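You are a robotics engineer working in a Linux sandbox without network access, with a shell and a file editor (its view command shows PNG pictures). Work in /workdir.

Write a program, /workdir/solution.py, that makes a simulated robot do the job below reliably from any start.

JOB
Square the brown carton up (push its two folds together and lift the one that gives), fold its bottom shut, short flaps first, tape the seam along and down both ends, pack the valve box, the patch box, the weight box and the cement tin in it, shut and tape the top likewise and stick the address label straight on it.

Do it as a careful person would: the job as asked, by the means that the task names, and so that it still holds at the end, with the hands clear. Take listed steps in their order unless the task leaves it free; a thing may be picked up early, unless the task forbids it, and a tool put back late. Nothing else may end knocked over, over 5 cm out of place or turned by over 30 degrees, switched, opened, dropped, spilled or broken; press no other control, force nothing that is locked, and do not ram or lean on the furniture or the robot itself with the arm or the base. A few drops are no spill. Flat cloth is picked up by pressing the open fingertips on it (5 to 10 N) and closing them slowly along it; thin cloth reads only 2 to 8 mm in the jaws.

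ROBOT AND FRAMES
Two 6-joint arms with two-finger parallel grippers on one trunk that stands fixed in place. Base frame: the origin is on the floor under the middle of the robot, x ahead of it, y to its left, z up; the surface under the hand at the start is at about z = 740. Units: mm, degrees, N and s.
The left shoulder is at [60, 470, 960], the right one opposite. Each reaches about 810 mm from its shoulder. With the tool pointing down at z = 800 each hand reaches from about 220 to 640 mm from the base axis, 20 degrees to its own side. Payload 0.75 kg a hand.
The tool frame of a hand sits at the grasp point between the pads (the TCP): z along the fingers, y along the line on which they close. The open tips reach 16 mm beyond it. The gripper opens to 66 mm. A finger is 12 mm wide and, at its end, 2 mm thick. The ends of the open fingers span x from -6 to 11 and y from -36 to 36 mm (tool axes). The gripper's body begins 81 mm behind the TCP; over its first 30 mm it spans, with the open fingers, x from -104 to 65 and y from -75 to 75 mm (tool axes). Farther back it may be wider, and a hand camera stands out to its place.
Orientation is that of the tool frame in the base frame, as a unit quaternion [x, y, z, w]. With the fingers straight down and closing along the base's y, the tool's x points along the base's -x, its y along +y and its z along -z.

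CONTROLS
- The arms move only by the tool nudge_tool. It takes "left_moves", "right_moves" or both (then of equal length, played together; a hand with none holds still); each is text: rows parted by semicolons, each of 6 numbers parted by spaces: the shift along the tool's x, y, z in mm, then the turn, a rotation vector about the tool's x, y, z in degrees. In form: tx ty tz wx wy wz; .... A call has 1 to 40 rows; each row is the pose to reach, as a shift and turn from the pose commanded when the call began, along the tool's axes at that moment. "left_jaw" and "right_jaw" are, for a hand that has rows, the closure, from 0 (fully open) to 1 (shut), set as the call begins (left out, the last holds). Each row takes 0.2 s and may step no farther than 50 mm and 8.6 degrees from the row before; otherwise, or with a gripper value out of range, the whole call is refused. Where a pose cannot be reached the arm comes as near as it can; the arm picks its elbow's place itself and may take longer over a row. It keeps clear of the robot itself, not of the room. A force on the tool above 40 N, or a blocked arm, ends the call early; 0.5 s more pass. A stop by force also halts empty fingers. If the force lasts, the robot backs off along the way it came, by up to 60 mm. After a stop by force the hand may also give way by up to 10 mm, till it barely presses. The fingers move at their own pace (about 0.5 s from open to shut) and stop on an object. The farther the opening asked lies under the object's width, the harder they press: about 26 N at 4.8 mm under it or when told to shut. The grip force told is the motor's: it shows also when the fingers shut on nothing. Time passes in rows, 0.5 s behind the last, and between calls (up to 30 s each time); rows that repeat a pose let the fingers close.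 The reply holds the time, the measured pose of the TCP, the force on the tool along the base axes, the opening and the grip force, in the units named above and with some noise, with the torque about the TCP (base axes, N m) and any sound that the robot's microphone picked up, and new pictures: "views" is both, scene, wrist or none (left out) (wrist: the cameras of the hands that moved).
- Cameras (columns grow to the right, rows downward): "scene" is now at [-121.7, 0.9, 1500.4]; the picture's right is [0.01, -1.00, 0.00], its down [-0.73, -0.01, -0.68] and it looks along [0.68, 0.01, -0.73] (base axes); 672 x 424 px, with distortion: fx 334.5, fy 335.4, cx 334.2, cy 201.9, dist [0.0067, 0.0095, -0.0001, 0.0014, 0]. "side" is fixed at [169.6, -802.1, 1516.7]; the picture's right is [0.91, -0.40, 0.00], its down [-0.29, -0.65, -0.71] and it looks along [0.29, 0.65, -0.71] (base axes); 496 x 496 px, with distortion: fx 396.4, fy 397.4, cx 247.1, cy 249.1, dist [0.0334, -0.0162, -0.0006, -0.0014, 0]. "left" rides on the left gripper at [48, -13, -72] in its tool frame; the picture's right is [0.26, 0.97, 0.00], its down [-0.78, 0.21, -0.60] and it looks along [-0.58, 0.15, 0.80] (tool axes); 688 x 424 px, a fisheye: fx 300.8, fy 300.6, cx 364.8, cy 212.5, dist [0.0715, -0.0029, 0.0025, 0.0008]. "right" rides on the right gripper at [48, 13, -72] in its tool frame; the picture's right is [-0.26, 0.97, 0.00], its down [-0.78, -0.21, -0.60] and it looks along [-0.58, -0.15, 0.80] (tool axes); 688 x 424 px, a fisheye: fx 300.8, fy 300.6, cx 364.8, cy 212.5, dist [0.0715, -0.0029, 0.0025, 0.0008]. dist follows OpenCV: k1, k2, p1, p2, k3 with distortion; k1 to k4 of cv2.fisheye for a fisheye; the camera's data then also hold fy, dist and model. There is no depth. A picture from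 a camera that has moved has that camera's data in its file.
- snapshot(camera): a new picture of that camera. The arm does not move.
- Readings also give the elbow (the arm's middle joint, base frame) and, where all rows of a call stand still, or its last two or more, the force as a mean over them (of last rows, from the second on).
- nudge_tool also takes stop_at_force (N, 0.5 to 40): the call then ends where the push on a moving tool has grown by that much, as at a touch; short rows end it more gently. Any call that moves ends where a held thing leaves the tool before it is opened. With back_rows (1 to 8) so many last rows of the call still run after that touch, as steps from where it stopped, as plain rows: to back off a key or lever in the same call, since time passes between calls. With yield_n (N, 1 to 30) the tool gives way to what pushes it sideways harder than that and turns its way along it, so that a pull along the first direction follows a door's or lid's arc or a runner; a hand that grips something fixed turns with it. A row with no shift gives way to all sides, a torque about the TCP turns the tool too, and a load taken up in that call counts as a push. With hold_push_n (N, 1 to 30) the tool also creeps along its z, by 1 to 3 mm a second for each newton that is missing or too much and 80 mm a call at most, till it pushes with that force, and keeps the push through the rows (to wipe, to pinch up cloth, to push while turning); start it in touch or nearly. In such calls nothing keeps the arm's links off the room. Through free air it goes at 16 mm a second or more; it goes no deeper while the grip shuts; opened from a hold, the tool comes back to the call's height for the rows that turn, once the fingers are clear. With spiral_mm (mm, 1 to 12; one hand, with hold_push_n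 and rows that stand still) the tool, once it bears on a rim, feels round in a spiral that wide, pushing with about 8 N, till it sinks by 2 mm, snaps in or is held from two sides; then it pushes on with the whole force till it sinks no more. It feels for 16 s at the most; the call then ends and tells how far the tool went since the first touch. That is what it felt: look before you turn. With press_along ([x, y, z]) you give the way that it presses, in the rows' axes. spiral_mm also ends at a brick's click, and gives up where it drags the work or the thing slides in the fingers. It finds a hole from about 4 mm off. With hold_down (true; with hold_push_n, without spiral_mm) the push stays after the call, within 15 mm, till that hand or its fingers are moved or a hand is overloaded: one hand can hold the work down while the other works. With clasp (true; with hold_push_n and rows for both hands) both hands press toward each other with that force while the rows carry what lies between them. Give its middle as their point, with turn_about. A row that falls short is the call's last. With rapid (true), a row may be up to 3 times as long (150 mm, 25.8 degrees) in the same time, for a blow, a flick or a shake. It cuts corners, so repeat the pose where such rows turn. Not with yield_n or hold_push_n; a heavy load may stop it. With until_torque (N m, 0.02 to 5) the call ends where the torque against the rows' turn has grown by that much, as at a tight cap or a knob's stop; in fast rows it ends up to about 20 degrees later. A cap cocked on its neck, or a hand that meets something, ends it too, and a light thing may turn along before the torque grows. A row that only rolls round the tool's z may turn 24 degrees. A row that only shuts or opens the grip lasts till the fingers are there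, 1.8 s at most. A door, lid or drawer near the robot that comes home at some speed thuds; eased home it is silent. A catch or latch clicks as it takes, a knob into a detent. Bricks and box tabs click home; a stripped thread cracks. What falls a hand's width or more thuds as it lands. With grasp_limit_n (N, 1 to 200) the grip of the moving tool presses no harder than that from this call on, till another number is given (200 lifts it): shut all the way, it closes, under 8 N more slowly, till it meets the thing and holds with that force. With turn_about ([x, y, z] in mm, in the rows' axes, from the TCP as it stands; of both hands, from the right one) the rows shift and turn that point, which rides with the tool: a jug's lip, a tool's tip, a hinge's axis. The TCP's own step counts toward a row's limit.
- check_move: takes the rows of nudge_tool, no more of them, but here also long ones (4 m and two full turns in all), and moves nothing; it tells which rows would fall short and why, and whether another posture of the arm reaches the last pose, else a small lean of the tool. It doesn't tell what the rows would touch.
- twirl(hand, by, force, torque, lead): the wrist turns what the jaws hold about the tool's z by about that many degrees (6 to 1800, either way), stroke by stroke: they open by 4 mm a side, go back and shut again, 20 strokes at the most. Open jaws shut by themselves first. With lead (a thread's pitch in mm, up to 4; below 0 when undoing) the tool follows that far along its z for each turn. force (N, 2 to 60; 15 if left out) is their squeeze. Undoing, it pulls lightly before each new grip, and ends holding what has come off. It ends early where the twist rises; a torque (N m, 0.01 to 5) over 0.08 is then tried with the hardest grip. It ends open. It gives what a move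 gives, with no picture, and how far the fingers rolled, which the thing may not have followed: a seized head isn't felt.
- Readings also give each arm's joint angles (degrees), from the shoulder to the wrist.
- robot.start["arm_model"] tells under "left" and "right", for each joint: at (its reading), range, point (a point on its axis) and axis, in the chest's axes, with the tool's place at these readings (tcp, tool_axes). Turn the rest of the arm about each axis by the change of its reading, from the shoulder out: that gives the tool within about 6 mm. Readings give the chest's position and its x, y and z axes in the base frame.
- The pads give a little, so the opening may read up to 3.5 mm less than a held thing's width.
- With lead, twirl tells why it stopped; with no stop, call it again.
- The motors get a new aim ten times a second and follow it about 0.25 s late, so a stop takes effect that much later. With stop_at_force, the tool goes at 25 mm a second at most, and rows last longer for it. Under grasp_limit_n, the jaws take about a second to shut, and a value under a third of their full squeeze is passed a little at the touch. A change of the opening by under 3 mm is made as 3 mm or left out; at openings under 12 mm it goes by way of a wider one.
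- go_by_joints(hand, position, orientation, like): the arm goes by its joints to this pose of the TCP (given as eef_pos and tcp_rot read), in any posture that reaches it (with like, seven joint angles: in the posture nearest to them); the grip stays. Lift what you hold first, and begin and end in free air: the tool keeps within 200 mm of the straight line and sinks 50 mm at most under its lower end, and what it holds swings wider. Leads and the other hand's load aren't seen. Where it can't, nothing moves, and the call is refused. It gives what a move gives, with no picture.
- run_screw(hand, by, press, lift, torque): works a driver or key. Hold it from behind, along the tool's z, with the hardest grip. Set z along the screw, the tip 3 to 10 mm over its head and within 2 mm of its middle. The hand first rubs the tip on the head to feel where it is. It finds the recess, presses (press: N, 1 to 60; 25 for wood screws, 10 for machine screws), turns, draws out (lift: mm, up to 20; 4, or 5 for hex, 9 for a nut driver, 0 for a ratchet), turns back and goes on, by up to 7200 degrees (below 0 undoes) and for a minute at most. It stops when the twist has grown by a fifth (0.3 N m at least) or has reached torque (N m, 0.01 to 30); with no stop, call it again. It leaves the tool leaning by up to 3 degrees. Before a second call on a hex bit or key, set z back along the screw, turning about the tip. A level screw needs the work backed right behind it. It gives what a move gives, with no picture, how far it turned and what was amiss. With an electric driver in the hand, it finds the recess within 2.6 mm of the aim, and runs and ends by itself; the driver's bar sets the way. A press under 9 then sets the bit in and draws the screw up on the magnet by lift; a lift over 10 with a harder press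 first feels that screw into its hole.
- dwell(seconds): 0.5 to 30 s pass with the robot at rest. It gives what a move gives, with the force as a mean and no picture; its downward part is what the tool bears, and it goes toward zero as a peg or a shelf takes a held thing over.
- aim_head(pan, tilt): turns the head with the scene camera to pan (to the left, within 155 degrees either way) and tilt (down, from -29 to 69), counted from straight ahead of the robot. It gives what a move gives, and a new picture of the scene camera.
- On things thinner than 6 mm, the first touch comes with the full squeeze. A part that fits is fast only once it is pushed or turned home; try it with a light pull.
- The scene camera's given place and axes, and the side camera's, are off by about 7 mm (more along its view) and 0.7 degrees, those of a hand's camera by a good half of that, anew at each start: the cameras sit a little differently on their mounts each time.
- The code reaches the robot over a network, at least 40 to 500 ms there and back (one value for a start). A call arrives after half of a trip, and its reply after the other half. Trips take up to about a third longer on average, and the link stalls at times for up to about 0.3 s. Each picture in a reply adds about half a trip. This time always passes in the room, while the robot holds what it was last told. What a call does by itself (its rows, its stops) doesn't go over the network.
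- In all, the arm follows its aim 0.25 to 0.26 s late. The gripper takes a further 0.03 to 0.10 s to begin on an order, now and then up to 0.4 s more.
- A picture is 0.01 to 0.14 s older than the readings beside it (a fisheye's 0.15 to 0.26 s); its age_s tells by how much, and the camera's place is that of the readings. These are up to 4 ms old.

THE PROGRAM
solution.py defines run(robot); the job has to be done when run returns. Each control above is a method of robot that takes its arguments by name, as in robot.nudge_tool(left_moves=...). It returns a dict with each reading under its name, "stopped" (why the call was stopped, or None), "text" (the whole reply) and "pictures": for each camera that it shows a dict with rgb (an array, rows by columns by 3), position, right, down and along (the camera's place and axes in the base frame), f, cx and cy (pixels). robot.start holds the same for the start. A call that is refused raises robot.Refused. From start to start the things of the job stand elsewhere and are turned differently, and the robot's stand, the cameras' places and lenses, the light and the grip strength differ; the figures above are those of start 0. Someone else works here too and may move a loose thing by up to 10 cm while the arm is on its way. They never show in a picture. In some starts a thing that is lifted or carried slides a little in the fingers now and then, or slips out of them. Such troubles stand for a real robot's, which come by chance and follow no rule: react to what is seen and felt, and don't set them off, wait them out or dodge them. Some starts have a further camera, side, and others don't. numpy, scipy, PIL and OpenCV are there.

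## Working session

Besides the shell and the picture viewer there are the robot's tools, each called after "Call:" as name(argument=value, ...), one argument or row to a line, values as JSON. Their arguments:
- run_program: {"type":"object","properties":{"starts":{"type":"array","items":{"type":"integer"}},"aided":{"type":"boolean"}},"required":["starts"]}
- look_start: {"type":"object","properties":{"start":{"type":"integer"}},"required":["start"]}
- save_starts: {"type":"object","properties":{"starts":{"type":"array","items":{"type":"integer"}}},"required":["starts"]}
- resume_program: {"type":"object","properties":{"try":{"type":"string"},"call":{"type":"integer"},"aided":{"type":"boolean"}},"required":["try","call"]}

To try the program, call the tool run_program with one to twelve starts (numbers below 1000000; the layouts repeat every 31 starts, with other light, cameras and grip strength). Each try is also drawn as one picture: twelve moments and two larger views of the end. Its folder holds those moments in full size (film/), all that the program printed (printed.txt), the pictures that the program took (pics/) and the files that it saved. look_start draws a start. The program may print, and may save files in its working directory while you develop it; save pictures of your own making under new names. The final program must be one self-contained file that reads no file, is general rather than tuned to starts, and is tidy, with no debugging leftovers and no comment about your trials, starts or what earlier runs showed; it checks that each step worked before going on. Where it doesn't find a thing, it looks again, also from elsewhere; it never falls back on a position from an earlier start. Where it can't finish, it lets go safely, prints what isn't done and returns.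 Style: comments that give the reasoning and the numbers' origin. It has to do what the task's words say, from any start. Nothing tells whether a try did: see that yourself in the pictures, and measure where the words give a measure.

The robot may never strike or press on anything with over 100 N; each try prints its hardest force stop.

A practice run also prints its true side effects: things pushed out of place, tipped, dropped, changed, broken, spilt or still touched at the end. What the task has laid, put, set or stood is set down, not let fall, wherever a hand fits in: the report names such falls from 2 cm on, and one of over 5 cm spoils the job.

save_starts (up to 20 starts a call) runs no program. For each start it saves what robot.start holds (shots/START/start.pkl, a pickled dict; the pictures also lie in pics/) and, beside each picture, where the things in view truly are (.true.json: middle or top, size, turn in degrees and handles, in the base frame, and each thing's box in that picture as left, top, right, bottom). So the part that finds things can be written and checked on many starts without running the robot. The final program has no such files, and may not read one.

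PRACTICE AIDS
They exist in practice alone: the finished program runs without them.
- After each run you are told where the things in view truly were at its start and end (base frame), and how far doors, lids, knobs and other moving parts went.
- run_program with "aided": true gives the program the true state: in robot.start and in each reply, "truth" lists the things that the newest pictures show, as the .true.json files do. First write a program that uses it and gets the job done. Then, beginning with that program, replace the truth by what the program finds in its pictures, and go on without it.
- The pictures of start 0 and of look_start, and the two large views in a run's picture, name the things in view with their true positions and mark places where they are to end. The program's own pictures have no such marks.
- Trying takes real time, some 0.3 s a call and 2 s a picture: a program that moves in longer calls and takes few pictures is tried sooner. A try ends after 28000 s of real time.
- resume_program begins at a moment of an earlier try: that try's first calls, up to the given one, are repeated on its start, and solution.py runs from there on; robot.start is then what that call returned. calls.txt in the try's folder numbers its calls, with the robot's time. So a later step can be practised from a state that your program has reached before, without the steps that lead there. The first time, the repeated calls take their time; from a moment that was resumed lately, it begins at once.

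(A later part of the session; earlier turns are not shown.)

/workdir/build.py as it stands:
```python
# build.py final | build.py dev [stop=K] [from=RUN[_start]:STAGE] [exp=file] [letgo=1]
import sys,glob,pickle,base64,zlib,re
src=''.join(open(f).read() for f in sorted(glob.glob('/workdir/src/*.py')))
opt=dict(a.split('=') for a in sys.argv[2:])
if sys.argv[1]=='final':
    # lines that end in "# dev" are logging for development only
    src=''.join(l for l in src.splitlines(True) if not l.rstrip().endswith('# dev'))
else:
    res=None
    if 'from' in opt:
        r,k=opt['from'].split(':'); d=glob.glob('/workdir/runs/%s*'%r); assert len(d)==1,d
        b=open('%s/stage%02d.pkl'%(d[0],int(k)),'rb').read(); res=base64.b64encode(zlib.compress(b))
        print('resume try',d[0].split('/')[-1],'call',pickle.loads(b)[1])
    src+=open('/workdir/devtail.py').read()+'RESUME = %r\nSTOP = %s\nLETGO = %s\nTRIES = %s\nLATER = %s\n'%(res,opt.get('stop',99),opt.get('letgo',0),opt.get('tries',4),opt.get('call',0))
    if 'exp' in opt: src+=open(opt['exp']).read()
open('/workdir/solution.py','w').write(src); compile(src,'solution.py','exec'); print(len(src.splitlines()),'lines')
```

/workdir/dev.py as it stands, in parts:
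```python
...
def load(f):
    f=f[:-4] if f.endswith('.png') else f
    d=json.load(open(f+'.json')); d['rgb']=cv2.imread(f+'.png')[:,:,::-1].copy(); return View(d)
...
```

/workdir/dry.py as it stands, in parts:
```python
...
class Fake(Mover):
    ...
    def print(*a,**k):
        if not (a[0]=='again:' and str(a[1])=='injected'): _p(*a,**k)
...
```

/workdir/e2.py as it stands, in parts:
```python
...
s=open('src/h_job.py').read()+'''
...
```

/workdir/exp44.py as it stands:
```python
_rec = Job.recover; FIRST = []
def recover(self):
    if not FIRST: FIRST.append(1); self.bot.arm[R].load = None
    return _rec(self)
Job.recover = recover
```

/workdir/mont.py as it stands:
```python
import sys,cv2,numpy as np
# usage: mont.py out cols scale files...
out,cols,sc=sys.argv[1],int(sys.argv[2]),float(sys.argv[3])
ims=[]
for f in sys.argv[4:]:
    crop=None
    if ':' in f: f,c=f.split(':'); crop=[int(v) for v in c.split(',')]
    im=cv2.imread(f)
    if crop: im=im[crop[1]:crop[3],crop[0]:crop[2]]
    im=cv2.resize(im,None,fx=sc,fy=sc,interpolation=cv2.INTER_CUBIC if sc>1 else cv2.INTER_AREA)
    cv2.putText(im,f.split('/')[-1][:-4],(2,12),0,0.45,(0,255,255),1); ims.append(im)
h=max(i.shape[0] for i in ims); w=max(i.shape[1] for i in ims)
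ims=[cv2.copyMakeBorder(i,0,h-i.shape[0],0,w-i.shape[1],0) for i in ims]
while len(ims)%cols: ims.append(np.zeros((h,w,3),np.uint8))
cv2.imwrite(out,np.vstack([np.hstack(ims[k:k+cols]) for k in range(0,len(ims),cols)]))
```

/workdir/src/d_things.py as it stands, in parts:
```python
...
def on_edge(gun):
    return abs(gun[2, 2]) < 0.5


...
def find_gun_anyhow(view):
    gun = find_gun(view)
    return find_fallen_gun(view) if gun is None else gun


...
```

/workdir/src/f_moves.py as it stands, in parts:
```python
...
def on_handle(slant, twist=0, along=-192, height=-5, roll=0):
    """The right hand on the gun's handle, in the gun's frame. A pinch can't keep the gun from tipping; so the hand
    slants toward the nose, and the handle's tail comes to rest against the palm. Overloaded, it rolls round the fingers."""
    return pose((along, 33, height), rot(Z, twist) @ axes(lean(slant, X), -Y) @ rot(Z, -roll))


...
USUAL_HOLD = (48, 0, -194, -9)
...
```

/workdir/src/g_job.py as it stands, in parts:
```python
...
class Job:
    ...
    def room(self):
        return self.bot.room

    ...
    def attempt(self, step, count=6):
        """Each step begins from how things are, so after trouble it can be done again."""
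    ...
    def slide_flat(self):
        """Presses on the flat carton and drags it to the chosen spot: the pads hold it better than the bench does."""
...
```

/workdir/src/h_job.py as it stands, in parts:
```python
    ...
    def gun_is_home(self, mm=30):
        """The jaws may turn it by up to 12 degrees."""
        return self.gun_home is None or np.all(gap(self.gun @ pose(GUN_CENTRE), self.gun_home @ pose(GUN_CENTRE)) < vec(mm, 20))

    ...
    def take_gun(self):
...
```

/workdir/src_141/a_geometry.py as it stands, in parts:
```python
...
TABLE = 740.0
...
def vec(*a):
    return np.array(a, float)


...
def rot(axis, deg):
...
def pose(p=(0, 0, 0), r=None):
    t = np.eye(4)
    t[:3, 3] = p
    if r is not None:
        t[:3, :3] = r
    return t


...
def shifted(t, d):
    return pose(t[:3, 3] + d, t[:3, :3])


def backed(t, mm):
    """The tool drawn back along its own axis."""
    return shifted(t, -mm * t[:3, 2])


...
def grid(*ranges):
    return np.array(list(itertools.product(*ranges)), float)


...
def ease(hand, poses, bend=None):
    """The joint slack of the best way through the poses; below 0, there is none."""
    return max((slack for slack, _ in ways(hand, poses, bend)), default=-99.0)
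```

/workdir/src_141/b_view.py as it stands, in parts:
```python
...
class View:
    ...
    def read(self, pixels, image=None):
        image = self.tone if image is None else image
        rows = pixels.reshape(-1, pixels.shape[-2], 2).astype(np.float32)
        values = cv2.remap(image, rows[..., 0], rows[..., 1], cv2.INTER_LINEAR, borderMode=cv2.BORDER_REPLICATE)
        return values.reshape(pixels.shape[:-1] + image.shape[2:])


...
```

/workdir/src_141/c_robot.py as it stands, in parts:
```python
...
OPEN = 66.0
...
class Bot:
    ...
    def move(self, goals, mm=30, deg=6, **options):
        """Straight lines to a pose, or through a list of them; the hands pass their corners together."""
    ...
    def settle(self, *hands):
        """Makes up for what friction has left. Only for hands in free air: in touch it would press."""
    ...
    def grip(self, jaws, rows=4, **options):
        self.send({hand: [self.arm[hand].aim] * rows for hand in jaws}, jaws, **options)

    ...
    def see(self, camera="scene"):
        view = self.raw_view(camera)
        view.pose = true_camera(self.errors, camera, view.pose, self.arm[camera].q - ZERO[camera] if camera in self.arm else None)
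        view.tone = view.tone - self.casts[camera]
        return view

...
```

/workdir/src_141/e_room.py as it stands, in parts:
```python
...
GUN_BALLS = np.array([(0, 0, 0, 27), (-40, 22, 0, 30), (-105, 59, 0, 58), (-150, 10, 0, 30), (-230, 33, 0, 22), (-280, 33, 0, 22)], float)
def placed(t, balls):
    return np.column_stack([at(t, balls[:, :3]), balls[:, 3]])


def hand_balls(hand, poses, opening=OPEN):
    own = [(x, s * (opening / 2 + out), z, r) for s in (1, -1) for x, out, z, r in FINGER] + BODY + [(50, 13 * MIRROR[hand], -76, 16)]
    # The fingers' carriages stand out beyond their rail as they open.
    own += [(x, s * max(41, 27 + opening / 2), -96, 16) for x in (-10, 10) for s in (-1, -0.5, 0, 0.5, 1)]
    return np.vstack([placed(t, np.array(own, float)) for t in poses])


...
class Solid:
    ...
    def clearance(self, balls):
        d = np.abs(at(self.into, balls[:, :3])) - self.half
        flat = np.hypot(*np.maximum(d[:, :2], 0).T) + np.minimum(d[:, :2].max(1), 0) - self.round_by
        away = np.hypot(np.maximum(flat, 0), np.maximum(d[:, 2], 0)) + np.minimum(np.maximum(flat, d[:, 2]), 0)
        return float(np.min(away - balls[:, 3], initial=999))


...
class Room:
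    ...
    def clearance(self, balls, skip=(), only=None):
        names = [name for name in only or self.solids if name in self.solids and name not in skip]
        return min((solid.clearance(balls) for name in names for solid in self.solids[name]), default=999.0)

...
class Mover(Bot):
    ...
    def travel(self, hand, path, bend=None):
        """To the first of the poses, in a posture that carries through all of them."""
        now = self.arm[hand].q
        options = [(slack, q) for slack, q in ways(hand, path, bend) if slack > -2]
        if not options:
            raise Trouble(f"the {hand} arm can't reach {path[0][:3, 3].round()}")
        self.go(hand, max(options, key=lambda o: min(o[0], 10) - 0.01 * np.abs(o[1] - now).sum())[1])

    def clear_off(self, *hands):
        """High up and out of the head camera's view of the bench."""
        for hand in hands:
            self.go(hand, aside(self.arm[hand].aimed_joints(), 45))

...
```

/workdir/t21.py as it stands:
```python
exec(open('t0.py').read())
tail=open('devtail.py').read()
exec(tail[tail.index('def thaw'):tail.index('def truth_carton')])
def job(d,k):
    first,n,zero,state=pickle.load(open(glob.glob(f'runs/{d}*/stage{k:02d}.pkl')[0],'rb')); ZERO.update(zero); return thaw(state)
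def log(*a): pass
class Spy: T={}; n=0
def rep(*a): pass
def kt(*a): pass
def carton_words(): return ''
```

Call:
resume_program(
  try="143_start118",
  call=289,
  aided=true,
)

```text
start 118: the program ran to its end; ended at 584 s after 8 calls; force stops 0; side effects: none; picture: runs/144_start118/film.png
truly, at the start (base frame, mm): brown carton middle [419.0, -111.0, 742.0], turned -82.0 degrees; valve box middle [364.0, 70.0, 761.0], turned 11.0 degrees; brown carton inside top [375.0, -117.0, 828.0], turned -82.0 degrees; patch box middle [320.0, 213.0, 756.0], turned -4.0 degrees; weight box middle [319.0, 361.0, 757.0], turned -83.0 degrees; cement tin middle [432.0, 289.0, 766.0], turned 92.0 degrees; address label middle [520.0, 164.0, 815.0], turned -83.0 degrees; brown carton left bottom flap middle [325.0, -88.0, 749.0], turned to 0.0 degrees (shut 90.0, open 0.0); brown carton front bottom flap middle [326.0, -124.0, 742.0], turned to 0.0 degrees (shut 90.0, open 0.0); brown carton left wall middle [414.0, -76.0, 749.0], turned to 2.0 degrees (shut 90.0, open 0.0); brown carton back bottom flap middle [349.0, -292.0, 752.0], turned to 0.0 degrees (shut 90.0, open 0.0); brown carton back wall middle [442.0, -279.0, 752.0], turned to 178.0 degrees (shut 90.0, open 0.0); brown carton left top flap middle [503.0, -64.0, 749.0], turned to 0.0 degrees (shut 90.0, open 0.0); brown carton front top flap middle [512.0, -98.0, 742.0], turned to 0.0 degrees (shut 90.0, open 0.0); brown carton right bottom flap middle [358.0, -326.0, 745.0], turned to -0.0 degrees (shut 90.0, open 0.0); brown carton right wall middle [447.0, -314.0, 745.0], turned to 2.0 degrees (shut 90.0, open 0.0)
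truly, at the end (base frame, mm): brown carton middle [312.0, -236.0, 876.0], turned -51.0 degrees; valve box middle [551.0, 297.0, 761.0], turned 45.0 degrees; brown carton inside top [379.0, -181.0, 921.0], turned -51.0 degrees; patch box middle [325.0, 252.0, 756.0], turned 0.0 degrees; weight box middle [319.0, 361.0, 757.0], turned -83.0 degrees; cement tin middle [432.0, 289.0, 766.0], turned 92.0 degrees; address label middle [520.0, 164.0, 815.0], turned -83.0 degrees; brown carton right bottom flap middle [430.0, -242.0, 923.0], turned to 90.0 degrees (shut 90.0, open 0.0); brown carton right wall middle [457.0, -276.0, 876.0], turned to 89.2 degrees (shut 90.0, open 0.0); brown carton front bottom flap middle [345.0, -208.0, 927.0], turned to 90.2 degrees (shut 90.0, open 0.0); brown carton back bottom flap middle [414.0, -155.0, 927.0], turned to 90.3 degrees (shut 90.0, open 0.0); brown carton left bottom flap middle [330.0, -121.0, 923.0], turned to 90.0 degrees (shut 90.0, open 0.0); brown carton back wall middle [448.0, -127.0, 876.0], turned to 90.8 degrees (shut 90.0, open 0.0); red tape gun middle [371.0, -476.0, 787.0], turned -1.0 degrees; brown carton right top flap middle [457.0, -277.0, 787.0], turned to -1.2 degrees (shut 90.0, open 0.0)
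truly, parts that move: brown carton left bottom flap turns from 90 (shut) to 0 (open) degrees: 0 at the start, 0 to 110.7 on the way, 90 at the end; brown carton front bottom flap turns from 90 (shut) to 0 (open) degrees: 0 at the start, 0 to 90.3 on the way, 90.2 at the end; brown carton left wall turns from 90 (shut) to 0 (open) degrees: 2 at the start, 2 to 133.6 on the way, 89.2 at the end; brown carton back bottom flap turns from 90 (shut) to 0 (open) degrees: 0 at the start, -3 to 90.3 on the way, 90.3 at the end; brown carton back wall turns from 90 (shut) to 0 (open) degrees: 178 at the start, 46.4 to 178 on the way, 90.8 at the end; brown carton left top flap turns from 90 (shut) to 0 (open) degrees: 0 at the start, -0.3 to 0 on the way, -0.3 at the end; brown carton front top flap turns from 90 (shut) to 0 (open) degrees: 0 at the start, -2.2 to 1.1 on the way, 1 at the end; brown carton right bottom flap turns from 90 (shut) to 0 (open) degrees: -0 at the start, -0 to 121.9 on the way, 90 at the end
FAILED 8 put the gun back and check the bottom's tape TypeError('list indices must be integers or slices, not str')
```

```bash
cd /workdir && tail -3 runs/144_start118/log.txt | cut -c1-400; grep -n "FIRST" solution.py | head
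```

```text
#289 seam hold [334.1 287.6 352.3]
#297 FAILED 8 put the gun back and check the bottom's tape TypeError('list indices must be integers or slices, not str') [('attempt', 1675), ('finish_taping', 2520), ('put_gun_back', 2376), ('fetch_gun', 2285), ('<genexpr>', 2285), ('views', 1303), ('see', 2834), ('see', 812), ('true_camera', 564)]
554:FIRST = {L: 0, R: 12, "scene": 24}
564:    e = errors[FIRST[name]:]
832:            zero, aimed = self.errors[FIRST[hand]:][:6], arm.aimed_joints()
837:        self.casts = {camera: colour_cast([view for name, view, _ in shots if name == camera]) for camera in FIRST}
2879:_rec = Job.recover; FIRST = []
2881:    if not FIRST: FIRST.append(1); self.bot.arm[R].load = None
```

```bash
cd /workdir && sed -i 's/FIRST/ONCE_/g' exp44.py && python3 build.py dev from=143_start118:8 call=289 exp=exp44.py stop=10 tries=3
```

```text
resume try 143_start118 call 285
2883 lines
```

Call:
resume_program(
  try="143_start118",
  call=289,
  aided=true,
)

```text
start 118: the program ran to its end; ended at 724 s after 64 calls; force stops 0; side effects: none; picture: runs/145_start118/film.png
truly, at the start (base frame, mm): brown carton middle [419.0, -111.0, 742.0], turned -82.0 degrees; valve box middle [364.0, 70.0, 761.0], turned 11.0 degrees; brown carton inside top [375.0, -117.0, 828.0], turned -82.0 degrees; patch box middle [320.0, 213.0, 756.0], turned -4.0 degrees; weight box middle [319.0, 361.0, 757.0], turned -83.0 degrees; cement tin middle [432.0, 289.0, 766.0], turned 92.0 degrees; address label middle [520.0, 164.0, 815.0], turned -83.0 degrees; brown carton left bottom flap middle [325.0, -88.0, 749.0], turned to 0.0 degrees (shut 90.0, open 0.0); brown carton front bottom flap middle [326.0, -124.0, 742.0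], turned to 0.0 degrees (shut 90.0, open 0.0); brown carton left wall middle [414.0, -76.0, 749.0], turned to 2.0 degrees (shut 90.0, open 0.0); brown carton back bottom flap middle [349.0, -292.0, 752.0], turned to 0.0 degrees (shut 90.0, open 0.0); brown carton back wall middle [442.0, -279.0, 752.0], turned to 178.0 degrees (shut 90.0, open 0.0); brown carton left top flap middle [503.0, -64.0, 749.0], turned to 0.0 degrees (shut 90.0, open 0.0); brown carton front top flap middle [512.0, -98.0, 742.0], turned to 0.0 degrees (shut 90.0, open 0.0); brown carton right bottom flap middle [358.0, -326.0, 745.0], turned to -0.0 degrees (shut 90.0, open 0.0); brown carton right wall middle [447.0, -314.0, 745.0], turned to 2.0 degrees (shut 90.0, open 0.0)
truly, at the end (base frame, mm): brown carton middle [437.0, -29.0, 792.0], turned -73.0 degrees; valve box middle [551.0, 297.0, 761.0], turned 45.0 degrees; patch box middle [325.0, 252.0, 756.0], turned 0.0 degrees; weight box middle [319.0, 361.0, 757.0], turned -83.0 degrees; cement tin middle [432.0, 289.0, 766.0], turned 92.0 degrees; address label middle [520.0, 164.0, 815.0], turned -83.0 degrees; brown carton right top flap middle [391.0, -173.0, 882.0], turned to -1.2 degrees (shut 90.0, open 0.0)
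truly, parts that move: brown carton left bottom flap turns from 90 (shut) to 0 (open) degrees: 0 at the start, 0 to 90 on the way, 89.9 at the end; brown carton front bottom flap turns from 90 (shut) to 0 (open) degrees: 0 at the start, 0 to 90.2 on the way, 90.1 at the end; brown carton left wall turns from 90 (shut) to 0 (open) degrees: 2 at the start, 2 to 89.2 on the way, 89.2 at the end; brown carton back bottom flap turns from 90 (shut) to 0 (open) degrees: 0 at the start, 0 to 90.3 on the way, 90.2 at the end; brown carton back wall turns from 90 (shut) to 0 (open) degrees: 178 at the start, 90.8 to 178 on the way, 90.8 at the end; brown carton left top flap turns from 90 (shut) to 0 (open) degrees: 0 at the start, -0.3 to 0 on the way, -0.3 at the end; brown carton front top flap turns from 90 (shut) to 0 (open) degrees: 0 at the start, -0.3 to 1.2 on the way, -0.3 at the end; brown carton right bottom flap turns from 90 (shut) to 0 (open) degrees: -0 at the start, -0 to 90 on the way, 89.9 at the end
reached step 10
```

```bash
cd /workdir; cut -c1-170 runs/145_start118/log.txt | head -16; cd runs/145_start118; ls s*.png | tr '\n' ' '; python3 ../../mont.py ../../v/a.png 3 0.75 $(ls s*.png | head -6); python3 - <<'EOF'
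import pickle,glob
for f in sorted(glob.glob('truth*.pkl'))[:8]:
    T=pickle.load(open(f,'rb')); print(f,*[(k,v['centre'],v['yaw'],v['tilt']) for k,v in T.items() if 'gun' in k or k=='spare tape roll2'])
EOF
```

```text
#289 seam hold [334.2 287.6 352.8]
#297 gun [ 567.2 -621.3  769. ] 0 1.0
#300 gun [ 573.6 -620.7  769. ] 2 1.0
#304 tail r at [ 303.7 -596.7  764. ] err [ 1.  -1.1 -0. ] [-0.4  0.2 -0.1] F [-6.7  1.8  5.7] w 21.8
#311 gun [ 624.1 -564.4  769. ] -11 1.0
#315 standing [ 380.7 -179.7   39.8   -2.5   80.2   90.    89.7   75.4] 0.51 K [ 380.  -181.6  876.1] yaw 39.3 l_z -0.00 h_z -1.00 th 89 lb=90 rb=90 fb=90 kb=90 rt=-1
#319 far end [-1.4  2.3  0.1  2.1] 0.34
#319 tape [[ 13.  12.  15.  16.  17.  18.  18.  17.  17.  18.  17.  17. 100.  98.   0.   0.]
 [  1.   3.   9.  16.  27.  36.  44.  48.   0.   0.   0.  60.   0.   0. 124. 121.]]
#319 === done 8 put the gun back and check the bottom's tape cpu 2 t None
#322 standing [ 380.5 -179.4   39.7   -2.6   80.5   90.    89.2   75.8] 0.51 K [ 380.  -181.6  876.1] yaw 39.3 l_z -0.00 h_z -1.00 th 89 lb=90 rb=90 fb=90 kb=90 rt=-1
#324 flip left [ 10.  -15.   95.   90.  -25.  -85.9] False
#330 give -3 4.9 [-8.4 18.6  5.8] [24.7 -4.3 -6.9]
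#331 give -5 9.1 [-8.8 19.7  6.1] [24.4 -5.  -7.9]
#333 carried K [347.9 -58.2 877.8] yaw 17.8 l_z -0.02 h_z -1.00 th 89 lb=90 rb=90 fb=90 kb=90 lt=0 rt=-1
#333  l at [305.   76.2 905.6] err [ 1.8  2.6 -0.7] [0.2 0.3 0.6] F [ 7.3 -2.  -8.2] w 0.0
s297_scene.png s300_right.png s311_scene.png s315_scene.png s316_scene.png s319_right.png s322_scene.png s333_scene.png s338_scene.png s348_scene.png s353_scene.png truth297.pkl
truth300.pkl ('red tape gun', [425.0, -577.0, 769.0], 0.0, 0) ('spare tape roll2', [470.0, -690.0, 764.0], -90.0, 0)
truth311.pkl ('red tape gun', [492.0, -492.0, 769.0], -13.0, 0)
truth315.pkl ('red tape gun', [492.0, -492.0, 769.0], -13.0, 0)
truth316.pkl ('red tape gun', [492.0, -492.0, 769.0], -13.0, 0)
truth319.pkl ('red tape gun', [492.0, -492.0, 769.0], -13.0, 0)
truth322.pkl
truth333.pkl
```

View /workdir/v/a.png

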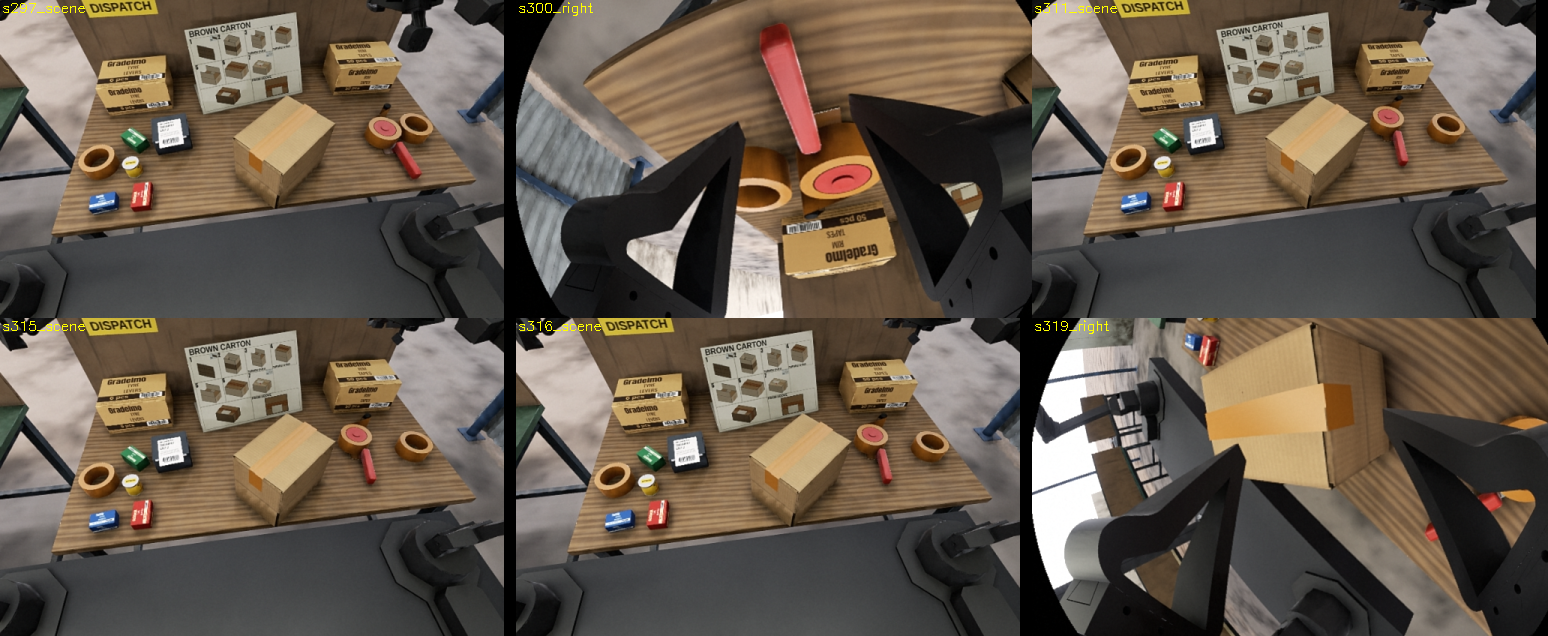

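```bash
cd /workdir && cat >> exp44.py <<'EOF'
def before(job):
    job.bot.clear_off(L, R); g = find_gun_anyhow(job.bot.see())
    if g is None or not on_edge(g): raise SystemExit("not on edge")
EOF
python3 build.py dev from=143_start118:8 call=297 exp=exp44.py stop=9 tries=3
```

```text
resume try 143_start118 call 285
2886 lines
```

Call:
resume_program(
  try="143_start118",
  call=297,
  aided=true,
)

```text
start 118: the program crashed; ended at 594 s after 10 calls; force stops 0; side effects: none; picture: runs/146_start118/film.png
truly, at the start (base frame, mm): brown carton middle [419.0, -111.0, 742.0], turned -82.0 degrees; valve box middle [364.0, 70.0, 761.0], turned 11.0 degrees; brown carton inside top [375.0, -117.0, 828.0], turned -82.0 degrees; patch box middle [320.0, 213.0, 756.0], turned -4.0 degrees; weight box middle [319.0, 361.0, 757.0], turned -83.0 degrees; cement tin middle [432.0, 289.0, 766.0], turned 92.0 degrees; address label middle [520.0, 164.0, 815.0], turned -83.0 degrees; brown carton left bottom flap middle [325.0, -88.0, 749.0], turned to 0.0 degrees (shut 90.0, open 0.0); brown carton front bottom flap middle [326.0, -124.0, 742.0], turned to 0.0 degrees (shut 90.0, open 0.0); brown carton left wall middle [414.0, -76.0, 749.0], turned to 2.0 degrees (shut 90.0, open 0.0); brown carton back bottom flap middle [349.0, -292.0, 752.0], turned to 0.0 degrees (shut 90.0, open 0.0); brown carton back wall middle [442.0, -279.0, 752.0], turned to 178.0 degrees (shut 90.0, open 0.0); brown carton left top flap middle [503.0, -64.0, 749.0], turned to 0.0 degrees (shut 90.0, open 0.0); brown carton front top flap middle [512.0, -98.0, 742.0], turned to 0.0 degrees (shut 90.0, open 0.0); brown carton right bottom flap middle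 [358.0, -326.0, 745.0], turned to -0.0 degrees (shut 90.0, open 0.0); brown carton right wall middle [447.0, -314.0, 745.0], turned to 2.0 degrees (shut 90.0, open 0.0)
truly, at the end (base frame, mm): brown carton middle [314.0, -232.0, 876.0], turned -50.0 degrees; valve box middle [551.0, 297.0, 761.0], turned 45.0 degrees; brown carton inside top [380.0, -175.0, 921.0], turned -50.0 degrees; patch box middle [325.0, 252.0, 756.0], turned 0.0 degrees; weight box middle [319.0, 361.0, 757.0], turned -83.0 degrees; cement tin middle [432.0, 289.0, 766.0], turned 92.0 degrees; address label middle [520.0, 164.0, 815.0], turned -83.0 degrees; brown carton right bottom flap middle [432.0, -236.0, 923.0], turned to 90.0 degrees (shut 90.0, open 0.0); brown carton right wall middle [460.0, -269.0, 876.0], turned to 89.2 degrees (shut 90.0, open 0.0); brown carton front bottom flap middle [347.0, -204.0, 927.0], turned to 90.2 degrees (shut 90.0, open 0.0); brown carton back bottom flap middle [415.0, -149.0, 927.0], turned to 90.3 degrees (shut 90.0, open 0.0); brown carton left bottom flap middle [329.0, -117.0, 923.0], turned to 90.0 degrees (shut 90.0, open 0.0); brown carton back wall middle [448.0, -121.0, 876.0], turned to 90.8 degrees (shut 90.0, open 0.0); brown carton right top flap middle [460.0, -269.0, 787.0], turned to -0.3 degrees (shut 90.0, open 0.0); red tape gun middle [530.0, -391.0, 769.0], turned -14.0 degrees
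truly, parts that move: brown carton left bottom flap turns from 90 (shut) to 0 (open) degrees: 0 at the start, 0 to 90 on the way, 90 at the end; brown carton front bottom flap turns from 90 (shut) to 0 (open) degrees: 0 at the start, 0 to 90.2 on the way, 90.2 at the end; brown carton left wall turns from 90 (shut) to 0 (open) degrees: 2 at the start, 2 to 2 on the way, 2 at the end; brown carton back bottom flap turns from 90 (shut) to 0 (open) degrees: 0 at the start, 0 to 90.3 on the way, 90.3 at the end; brown carton back wall turns from 90 (shut) to 0 (open) degrees: 178 at the start, 90.8 to 178 on the way, 90.8 at the end; brown carton left top flap turns from 90 (shut) to 0 (open) degrees: 0 at the start, 0 to 0 on the way, 0 at the end; brown carton front top flap turns from 90 (shut) to 0 (open) degrees: 0 at the start, 0 to 1 on the way, 1 at the end; brown carton right bottom flap turns from 90 (shut) to 0 (open) degrees: -0 at the start, -0 to 90 on the way, 90 at the end
not on edge
```

```bash
cd /workdir && cat > exp45.py <<'EOF'
def edge_spots(job, down, hold, yaws):
    out = []
    for x, y, yaw in grid((400, 450, 500), (-430, -480, -530), yaws):
        r = rot(Z, yaw) @ rot(Y, 10 if down else 24) @ rot(X, -87 if down else 87)
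        gun = pose(vec(x, y, TABLE + 58) - r @ (-105, 59, 0), r) if down else pose(vec(x, y, TABLE + 18) + 105 * r[:, 0] * (1, 1, 0), r)
        tool = gun @ on_handle(*hold)
        path = [shifted(tool, 80 * Z), tool, backed(tool, 50), shifted(backed(tool, 50), 80 * Z)]
        m = min(job.room.clearance(hand_balls(R, path), skip=("gun", "carton")), job.room.clearance(placed(gun, GUN_BALLS), skip=("gun", "carton")) + 10)
        if m > 5: out.append((min(m, ease(R, path)), x, y, yaw, path))
    return sorted(out, key=lambda o: -o[0])
def experiment(job):
    bot = job.bot; home = None
    job.slide_flat()
    for down, yaws in ((True, range(-60, 181, 20)), (False, range(-100, 41, 20))):
        job.take_gun(); home = job.gun_home
        spots = edge_spots(job, down, job.hold, yaws)
        log("STAGING", down, [s[:4] for s in spots[:3]])
        if spots and spots[0][0] > 1:
            path = spots[0][4]
            bot.travel(R, path); bot.settle(R); bot.move({R: path[1]}, mm=8)
            bot.arm[R].load = None; bot.grip({R: OPEN}); bot.move({R: path[2:]}, mm=12)
        job.attempt(job.put_gun_back, 3); log("HOME AGAIN", job.gun_is_home())
EOF
cat > t73.py <<'EOF'
exec(open('t21.py').read()); exec(open('exp45.py').read())
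for d in ('143_start118','143_start121','143_start123'):
    J=job(d,2)
    for down,yaws in ((True, range(-60, 181, 20)), (False, range(-100, 41, 20))): print(d,down,[np.round(s[:4]) for s in edge_spots(J,down,USUAL_HOLD,yaws)[:4]])
EOF
python3 t73.py
```

```text
143_start118 True [array([  33.,  450., -430.,   80.]), array([  33.,  500., -530.,  -20.]), array([  31.,  500., -480.,  -20.]), array([  31.,  500., -430.,    0.])]
143_start118 False [array([  44.,  450., -430.,  -80.]), array([  43.,  500., -480.,  -80.]), array([  40.,  400., -480., -100.]), array([  40.,  500., -430.,  -80.])]
143_start121 True [array([  33.,  450., -430.,   80.]), array([  32.,  500., -530.,  -20.]), array([  32.,  450., -480.,   80.]), array([  31.,  500., -430.,   80.])]
143_start121 False [array([  45.,  400., -530., -100.]), array([  43.,  450., -430.,  -80.]), array([  43.,  500., -530.,  -80.]), array([  42.,  500., -480.,  -80.])]
143_start123 True [array([  34.,  450., -430.,   80.]), array([  33.,  500., -530.,  -20.]), array([  32.,  450., -480.,   80.]), array([  32.,  500., -430.,   80.])]
143_start123 False [array([  46.,  400., -530., -100.]), array([  44.,  450., -430.,  -80.]), array([  43.,  500., -480.,  -80.]), array([  43.,  500., -530.,  -80.])]
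```

```bash
cd /workdir && sed -i 's/    job.slide_flat()\n//; /job.slide_flat()/d; s/skip=("gun", "carton")/skip=("gun",)/g; s/range(-60, 181, 20)/range(-40, 21, 20)/; s/range(-100, 41, 20)/range(-60, 21, 20)/; s/(400, 450, 500), (-430, -480, -530)/(400, 450, 500, 540), (-430, -480, -530, -570)/' exp45.py && sed -i 's/job(d,2)/job(d,5)/; s/range(-60, 181, 20)/range(-40, 21, 20)/; s/range(-100, 41, 20)/range(-60, 21, 20)/' t73.py && python3 t73.py && python3 build.py dev stop=5 exp=exp45.py tries=6
```

```text
143_start118 True [array([  26.,  500., -530.,    0.]), array([  22.,  450., -530.,  -20.]), array([  18.,  500., -480.,    0.]), array([  12.,  540., -430.,   20.])]
143_start118 False [array([  34.,  500., -480.,    0.]), array([  33.,  500., -430.,    0.]), array([  33.,  500., -570.,  -20.]), array([  31.,  400., -480.,   20.])]
143_start121 True [array([  29.,  450., -570.,  -20.]), array([  27.,  450., -530.,  -20.]), array([  26.,  500., -530.,    0.]), array([  23.,  500., -570.,    0.])]
143_start121 False [array([  35.,  540., -570.,  -20.]), array([  35.,  500., -480.,    0.]), array([  34.,  540., -530.,  -20.]), array([  33.,  500., -430.,    0.])]
143_start123 True [array([  29.,  450., -570.,  -20.]), array([  26.,  450., -530.,  -20.]), array([  25.,  500., -530.,    0.]), array([  24.,  500., -480.,    0.])]
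143_start123 False [array([  34.,  400., -480.,   20.]), array([  33.,  400., -430.,   20.]), array([  33.,  500., -480.,    0.]), array([  32.,  500., -430.,    0.])]
2899 lines
```

Call:
run_program(
  starts=[118,123],
  aided=true,
)

```text
start 118: the program ran to its end; ended at 616 s after 346 calls; force stops 0; side effects: none; picture: runs/147_start118/film.png
truly, at the start (base frame, mm): brown carton middle [419.0, -111.0, 742.0], turned -82.0 degrees; valve box middle [364.0, 70.0, 761.0], turned 11.0 degrees; brown carton inside top [375.0, -117.0, 828.0], turned -82.0 degrees; patch box middle [320.0, 213.0, 756.0], turned -4.0 degrees; weight box middle [319.0, 361.0, 757.0], turned -83.0 degrees; cement tin middle [432.0, 289.0, 766.0], turned 92.0 degrees; address label middle [520.0, 164.0, 815.0], turned -83.0 degrees; brown carton left bottom flap middle [325.0, -88.0, 749.0], turned to 0.0 degrees (shut 90.0, open 0.0); brown carton front bottom flap middle [326.0, -124.0, 742.0], turned to 0.0 degrees (shut 90.0, open 0.0); brown carton left wall middle [414.0, -76.0, 749.0], turned to 2.0 degrees (shut 90.0, open 0.0); brown carton back bottom flap middle [349.0, -292.0, 752.0], turned to 0.0 degrees (shut 90.0, open 0.0); brown carton back wall middle [442.0, -279.0, 752.0], turned to 178.0 degrees (shut 90.0, open 0.0); brown carton left top flap middle [503.0, -64.0, 749.0], turned to 0.0 degrees (shut 90.0, open 0.0); brown carton front top flap middle [512.0, -98.0, 742.0], turned to 0.0 degrees (shut 90.0, open 0.0); brown carton right bottom flap middle [358.0, -326.0, 745.0], turned to -0.0 degrees (shut 90.0, open 0.0); brown carton right wall middle [447.0, -314.0, 745.0], turned to 2.0 degrees (shut 90.0, open 0.0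)
truly, at the end (base frame, mm): brown carton middle [296.0, -211.0, 876.0], turned -53.0 degrees; valve box middle [550.0, 298.0, 761.0], turned 45.0 degrees; brown carton inside top [365.0, -159.0, 921.0], turned -53.0 degrees; patch box middle [322.0, 252.0, 756.0], turned 0.0 degrees; weight box middle [319.0, 361.0, 757.0], turned -83.0 degrees; cement tin middle [432.0, 289.0, 766.0], turned 92.0 degrees; address label middle [520.0, 164.0, 815.0], turned -83.0 degrees; red tape gun middle [484.0, -474.0, 827.0], turned -2.0 degrees; spare tape roll middle [470.0, -690.0, 764.0], turned -90.0 degrees; sealed stock box middle [790.0, -600.0, 805.0], turned -93.0 degrees; brown carton right wall middle [446.0, -267.0, 876.0], turned to 81.0 degrees (shut 90.0, open 0.0); brown carton right top flap middle [446.0, -268.0, 787.0], turned to -1.1 degrees (shut 90.0, open 0.0); brown carton right bottom flap middle [446.0, -267.0, 966.0], turned to 0.0 degrees (shut 90.0, open 0.0)
truly, parts that move: brown carton left bottom flap turns from 90 (shut) to 0 (open) degrees: 0 at the start, 0 to 0.3 on the way, 0.2 at the end; brown carton front bottom flap turns from 90 (shut) to 0 (open) degrees: 0 at the start, 0 to 0 on the way, 0 at the end; brown carton left wall turns from 90 (shut) to 0 (open) degrees: 2 at the start, 2 to 134.4 on the way, 81 at the end; brown carton back bottom flap turns from 90 (shut) to 0 (open) degrees: 0 at the start, -1.1 to 0.7 on the way, 0.7 at the end; brown carton back wall turns from 90 (shut) to 0 (open) degrees: 178 at the start, 45.6 to 178 on the way, 99 at the end; brown carton left top flap turns from 90 (shut) to 0 (open) degrees: 0 at the start, 0 to 0 on the way, -0 at the end; brown carton front top flap turns from 90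 (shut) to 0 (open) degrees: 0 at the start, 0 to 0.6 on the way, 0.6 at the end; brown carton right bottom flap turns from 90 (shut) to 0 (open) degrees: -0 at the start, -0 to -0 on the way, 0 at the end
again: the valve box isn't in the jaws [('make_room', 1975), ('rearrange', 1966), ('take', 1927)]
Trying again, as the valve box isn't in the jaws.
reached step 5
again: the tape gun can't be put in its place [('put_gun_back', 2376), ('fetch_gun', 2306)]
Trying again, as the tape gun can't be put in its place.
again: the tape gun can't be put in its place [('put_gun_back', 2376), ('fetch_gun', 2306)]
Trying again, as the tape gun can't be put in its place.
again: the tape gun can't be put in its place [('put_gun_back', 2376), ('fetch_gun', 2306)]

start 123: the program ran to its end; ended at 648 s after 362 calls; force stops 0; side effects: none; picture: runs/147_start123/film.png
truly, at the start (base frame, mm): brown carton middle [422.0, -121.0, 742.0], turned -88.0 degrees; valve box middle [309.0, 78.0, 761.0], turned -156.0 degrees; brown carton inside top [377.0, -123.0, 828.0], turned -88.0 degrees; patch box middle [336.0, 202.0, 756.0], turned 124.0 degrees; weight box middle [451.0, 237.0, 757.0], turned 159.0 degrees; cement tin middle [414.0, 82.0, 766.0], turned 55.0 degrees; address label middle [551.0, 187.0, 815.0], turned -96.0 degrees; label feeder middle [577.0, 184.0, 777.0], turned -96.0 degrees; spare tape roll middle [470.0, 350.0, 764.0], turned -90.0 degrees; brown carton left wall middle [420.0, -86.0, 749.0], turned to 2.0 degrees (shut 90.0, open 0.0); brown carton left bottom flap middle [330.0, -90.0, 749.0], turned to 0.0 degrees (shut 90.0, open 0.0); brown carton left top flap middle [510.0, -82.0, 749.0], turned to 0.0 degrees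 (shut 90.0, open 0.0); brown carton front bottom flap middle [328.0, -125.0, 742.0], turned to 0.0 degrees (shut 90.0, open 0.0); brown carton front top flap middle [516.0, -117.0, 742.0], turned to 0.0 degrees (shut 90.0, open 0.0); brown carton back bottom flap middle [335.0, -295.0, 752.0], turned to 0.0 degrees (shut 90.0, open 0.0); brown carton right bottom flap middle [341.0, -330.0, 745.0], turned to -0.0 degrees (shut 90.0, open 0.0)
truly, at the end (base frame, mm): brown carton middle [300.0, -216.0, 876.0], turned -51.0 degrees; valve box middle [302.0, 343.0, 761.0], turned -180.0 degrees; brown carton inside top [368.0, -161.0, 921.0], turned -51.0 degrees; patch box middle [336.0, 238.0, 756.0], turned 140.0 degrees; weight box middle [451.0, 237.0, 757.0], turned 159.0 degrees; cement tin middle [483.0, 90.0, 766.0], turned 54.0 degrees; address label middle [551.0, 187.0, 815.0], turned -96.0 degrees; red tape gun middle [495.0, -558.0, 827.0], turned -21.0 degrees; spare tape roll middle [470.0, -740.0, 764.0], turned -90.0 degrees; sealed stock box middle [790.0, -650.0, 805.0], turned -93.0 degrees; brown carton right wall middle [452.0, -265.0, 876.0], turned to 82.1 degrees (shut 90.0, open 0.0); brown carton right top flap middle [451.0, -265.0, 787.0], turned to -0.0 degrees (shut 90.0, open 0.0); brown carton right bottom flap middle [451.0, -265.0, 966.0], turned to -0.1 degrees (shut 90.0, open 0.0)
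truly, parts that move: brown carton left wall turns from 90 (shut) to 0 (open) degrees: 2 at the start, 2 to 132.2 on the way, 82.1 at the end; brown carton left bottom flap turns from 90 (shut) to 0 (open) degrees: 0 at the start, 0 to 0 on the way, -0 at the end; brown carton left top flap turns from 90 (shut) to 0 (open) degrees: 0 at the start, 0 to 0.3 on the way, 0.3 at the end; brown carton front bottom flap turns from 90 (shut) to 0 (open) degrees: 0 at the start, 0 to 0.1 on the way, 0.1 at the end; brown carton front top flap turns from 90 (shut) to 0 (open) degrees: 0 at the start, 0 to 1 on the way, 1 at the end; brown carton back bottom flap turns from 90 (shut) to 0 (open) degrees: 0 at the start, -1.5 to 0.5 on the way, -0.8 at the end; brown carton right bottom flap turns from 90 (shut) to 0 (open) degrees: -0 at the start, -0.1 to -0 on the way, -0.1 at the end; brown carton right wall turns from 90 (shut) to 0 (open) degrees: 2 at the start, 2 to 132.2 on the way, 82.1 at the end
reached step 5
again: the tape gun can't be put in its place [('put_gun_back', 2376), ('fetch_gun', 2306)]
Trying again, as the tape gun can't be put in its place.
again: the tape gun can't be put in its place [('put_gun_back', 2376), ('fetch_gun', 2306)]
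Trying again, as the tape gun can't be put in its place.
again: the tape gun can't be put in its place [('put_gun_back', 2376), ('fetch_gun', 2306)]
```

```bash
cd /workdir && awk '/done 3 /{f=1} f' runs/147_start118/log.txt | grep -v "seam hold" | cut -c1-200 | head -16; awk '/done 3 /{f=1} f' runs/147_start123/log.txt | grep "standing" | cut -c1-200; python3 - <<'EOF'
import pickle,glob
for d in ('118','123'):
  fs=sorted(glob.glob(f'runs/147_start{d}/truth*.pkl'))
  for f in fs[-9:-6]:
    T=pickle.load(open(f,'rb')); print(f[-7:],*[(v['centre'],v['yaw'],v['tilt'],v['handles']) for k,v in T.items() if 'gun' in k])
EOF
cd runs/147_start118; python3 ../../mont.py ../../v/a.png 3 0.75 $(ls s*.png | tail -7 | sed -n '1p;3p;5p') $(ls ../147_start123/s*.png | tail -7 | sed -n '1p;3p;7p')
```

```text
#143 === done 3 square the carton up cpu 2 t None
#148 pinch r at [ 264.3 -155.9  920. ] err [-0.7  3.4  1.3] [ 0.5 -0.5  0.7] F [-2.7 -7.1  6.6] w 3.8
#150 up K [ 371.6 -169.2  876.7] yaw 37.3 l_z -0.01 h_z -1.00 th 81 lb=0 rb=0 fb=0 kb=0 rt=-1 kt=0
#150  r at [ 445.7 -126.8 1007.1] err [-0.4  1.   3.1] [ 0.4 -0.2 -0.3] F [19.5 16.5  7.8] w 2.3
#155 stands 0.58 lies 0.25
#158 standing [ 371.6 -168.    38.    -9.3    2.2   -2.4   -0.1    2.3] 0.57 K [ 372.1 -169.8  876.1] yaw 37.4 l_z -0.00 h_z -1.00 th 81 lb=0 rb=0 fb=0 kb=0 rt=-1
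#158 === done 4 stand it up cpu 2 t None
#161 gun [ 624.6 -568.6  769. ] -12 1.0
#170 held [  49.2   -0.5 -196.9  -11.9   -0.1] 0.85 w 21.8 roller [ -64.6 -444.2 -110.7]
#170 STAGING True [(25.535428120767534, np.float64(500.0), np.float64(-480.0), np.float64(0.0)), (23.9394595610911, np.float64(450.0), np.float64(-530.0), np.float64(-20.0)), (np.float64(23.7659854114
#177 gun [ 494.2 -394.8  882. ] 111 5.753957801139251e-17
#180 gun [ 494.2 -394.8  882. ] 111 5.753957801139251e-17
#184 tail r at [ 563.8 -581.2  774.3] err [-1.5  0.7  0.3] [-0.1  0.1  0.1] F [-0.7  0.2  3.4] w 0.0
#188 gun [ 498.9 -392.7  882. ] 110 5.753957801139251e-17
#191 gun [ 498.9 -392.7  882. ] 110 5.753957801139251e-17
#195 tail r at [ 564.9 -578.7  773.4] err [-1.4  2.4 -0.6] [0.5 0.  0.4] F [-0.5 -0.3  4.7] w 0.0
#170 standing [ 374.5 -171.9   39.6   -8.1    1.1   -1.5   -1.1    2.6] 0.54 K [ 374.1 -170.6  876.1] yaw 39.4 l_z -0.00 h_z -1.00 th 82 lb=0 rb=0 fb=0 kb=0 rt=0
296.pkl ([484.0, -474.0, 827.0], -2.0, 90, [[435.0, -472.0, 908.0]])
304.pkl ([484.0, -474.0, 827.0], -2.0, 90, [[435.0, -472.0, 908.0]])
307.pkl ([484.0, -474.0, 827.0], -2.0, 90, [[435.0, -472.0, 908.0]])
312.pkl ([495.0, -558.0, 827.0], -21.0, 90, [[449.0, -540.0, 908.0]])
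320.pkl ([495.0, -558.0, 827.0], -21.0, 90, [[449.0, -540.0, 908.0]])
323.pkl ([495.0, -558.0, 827.0], -21.0, 90, [[449.0, -540.0, 908.0]])
```

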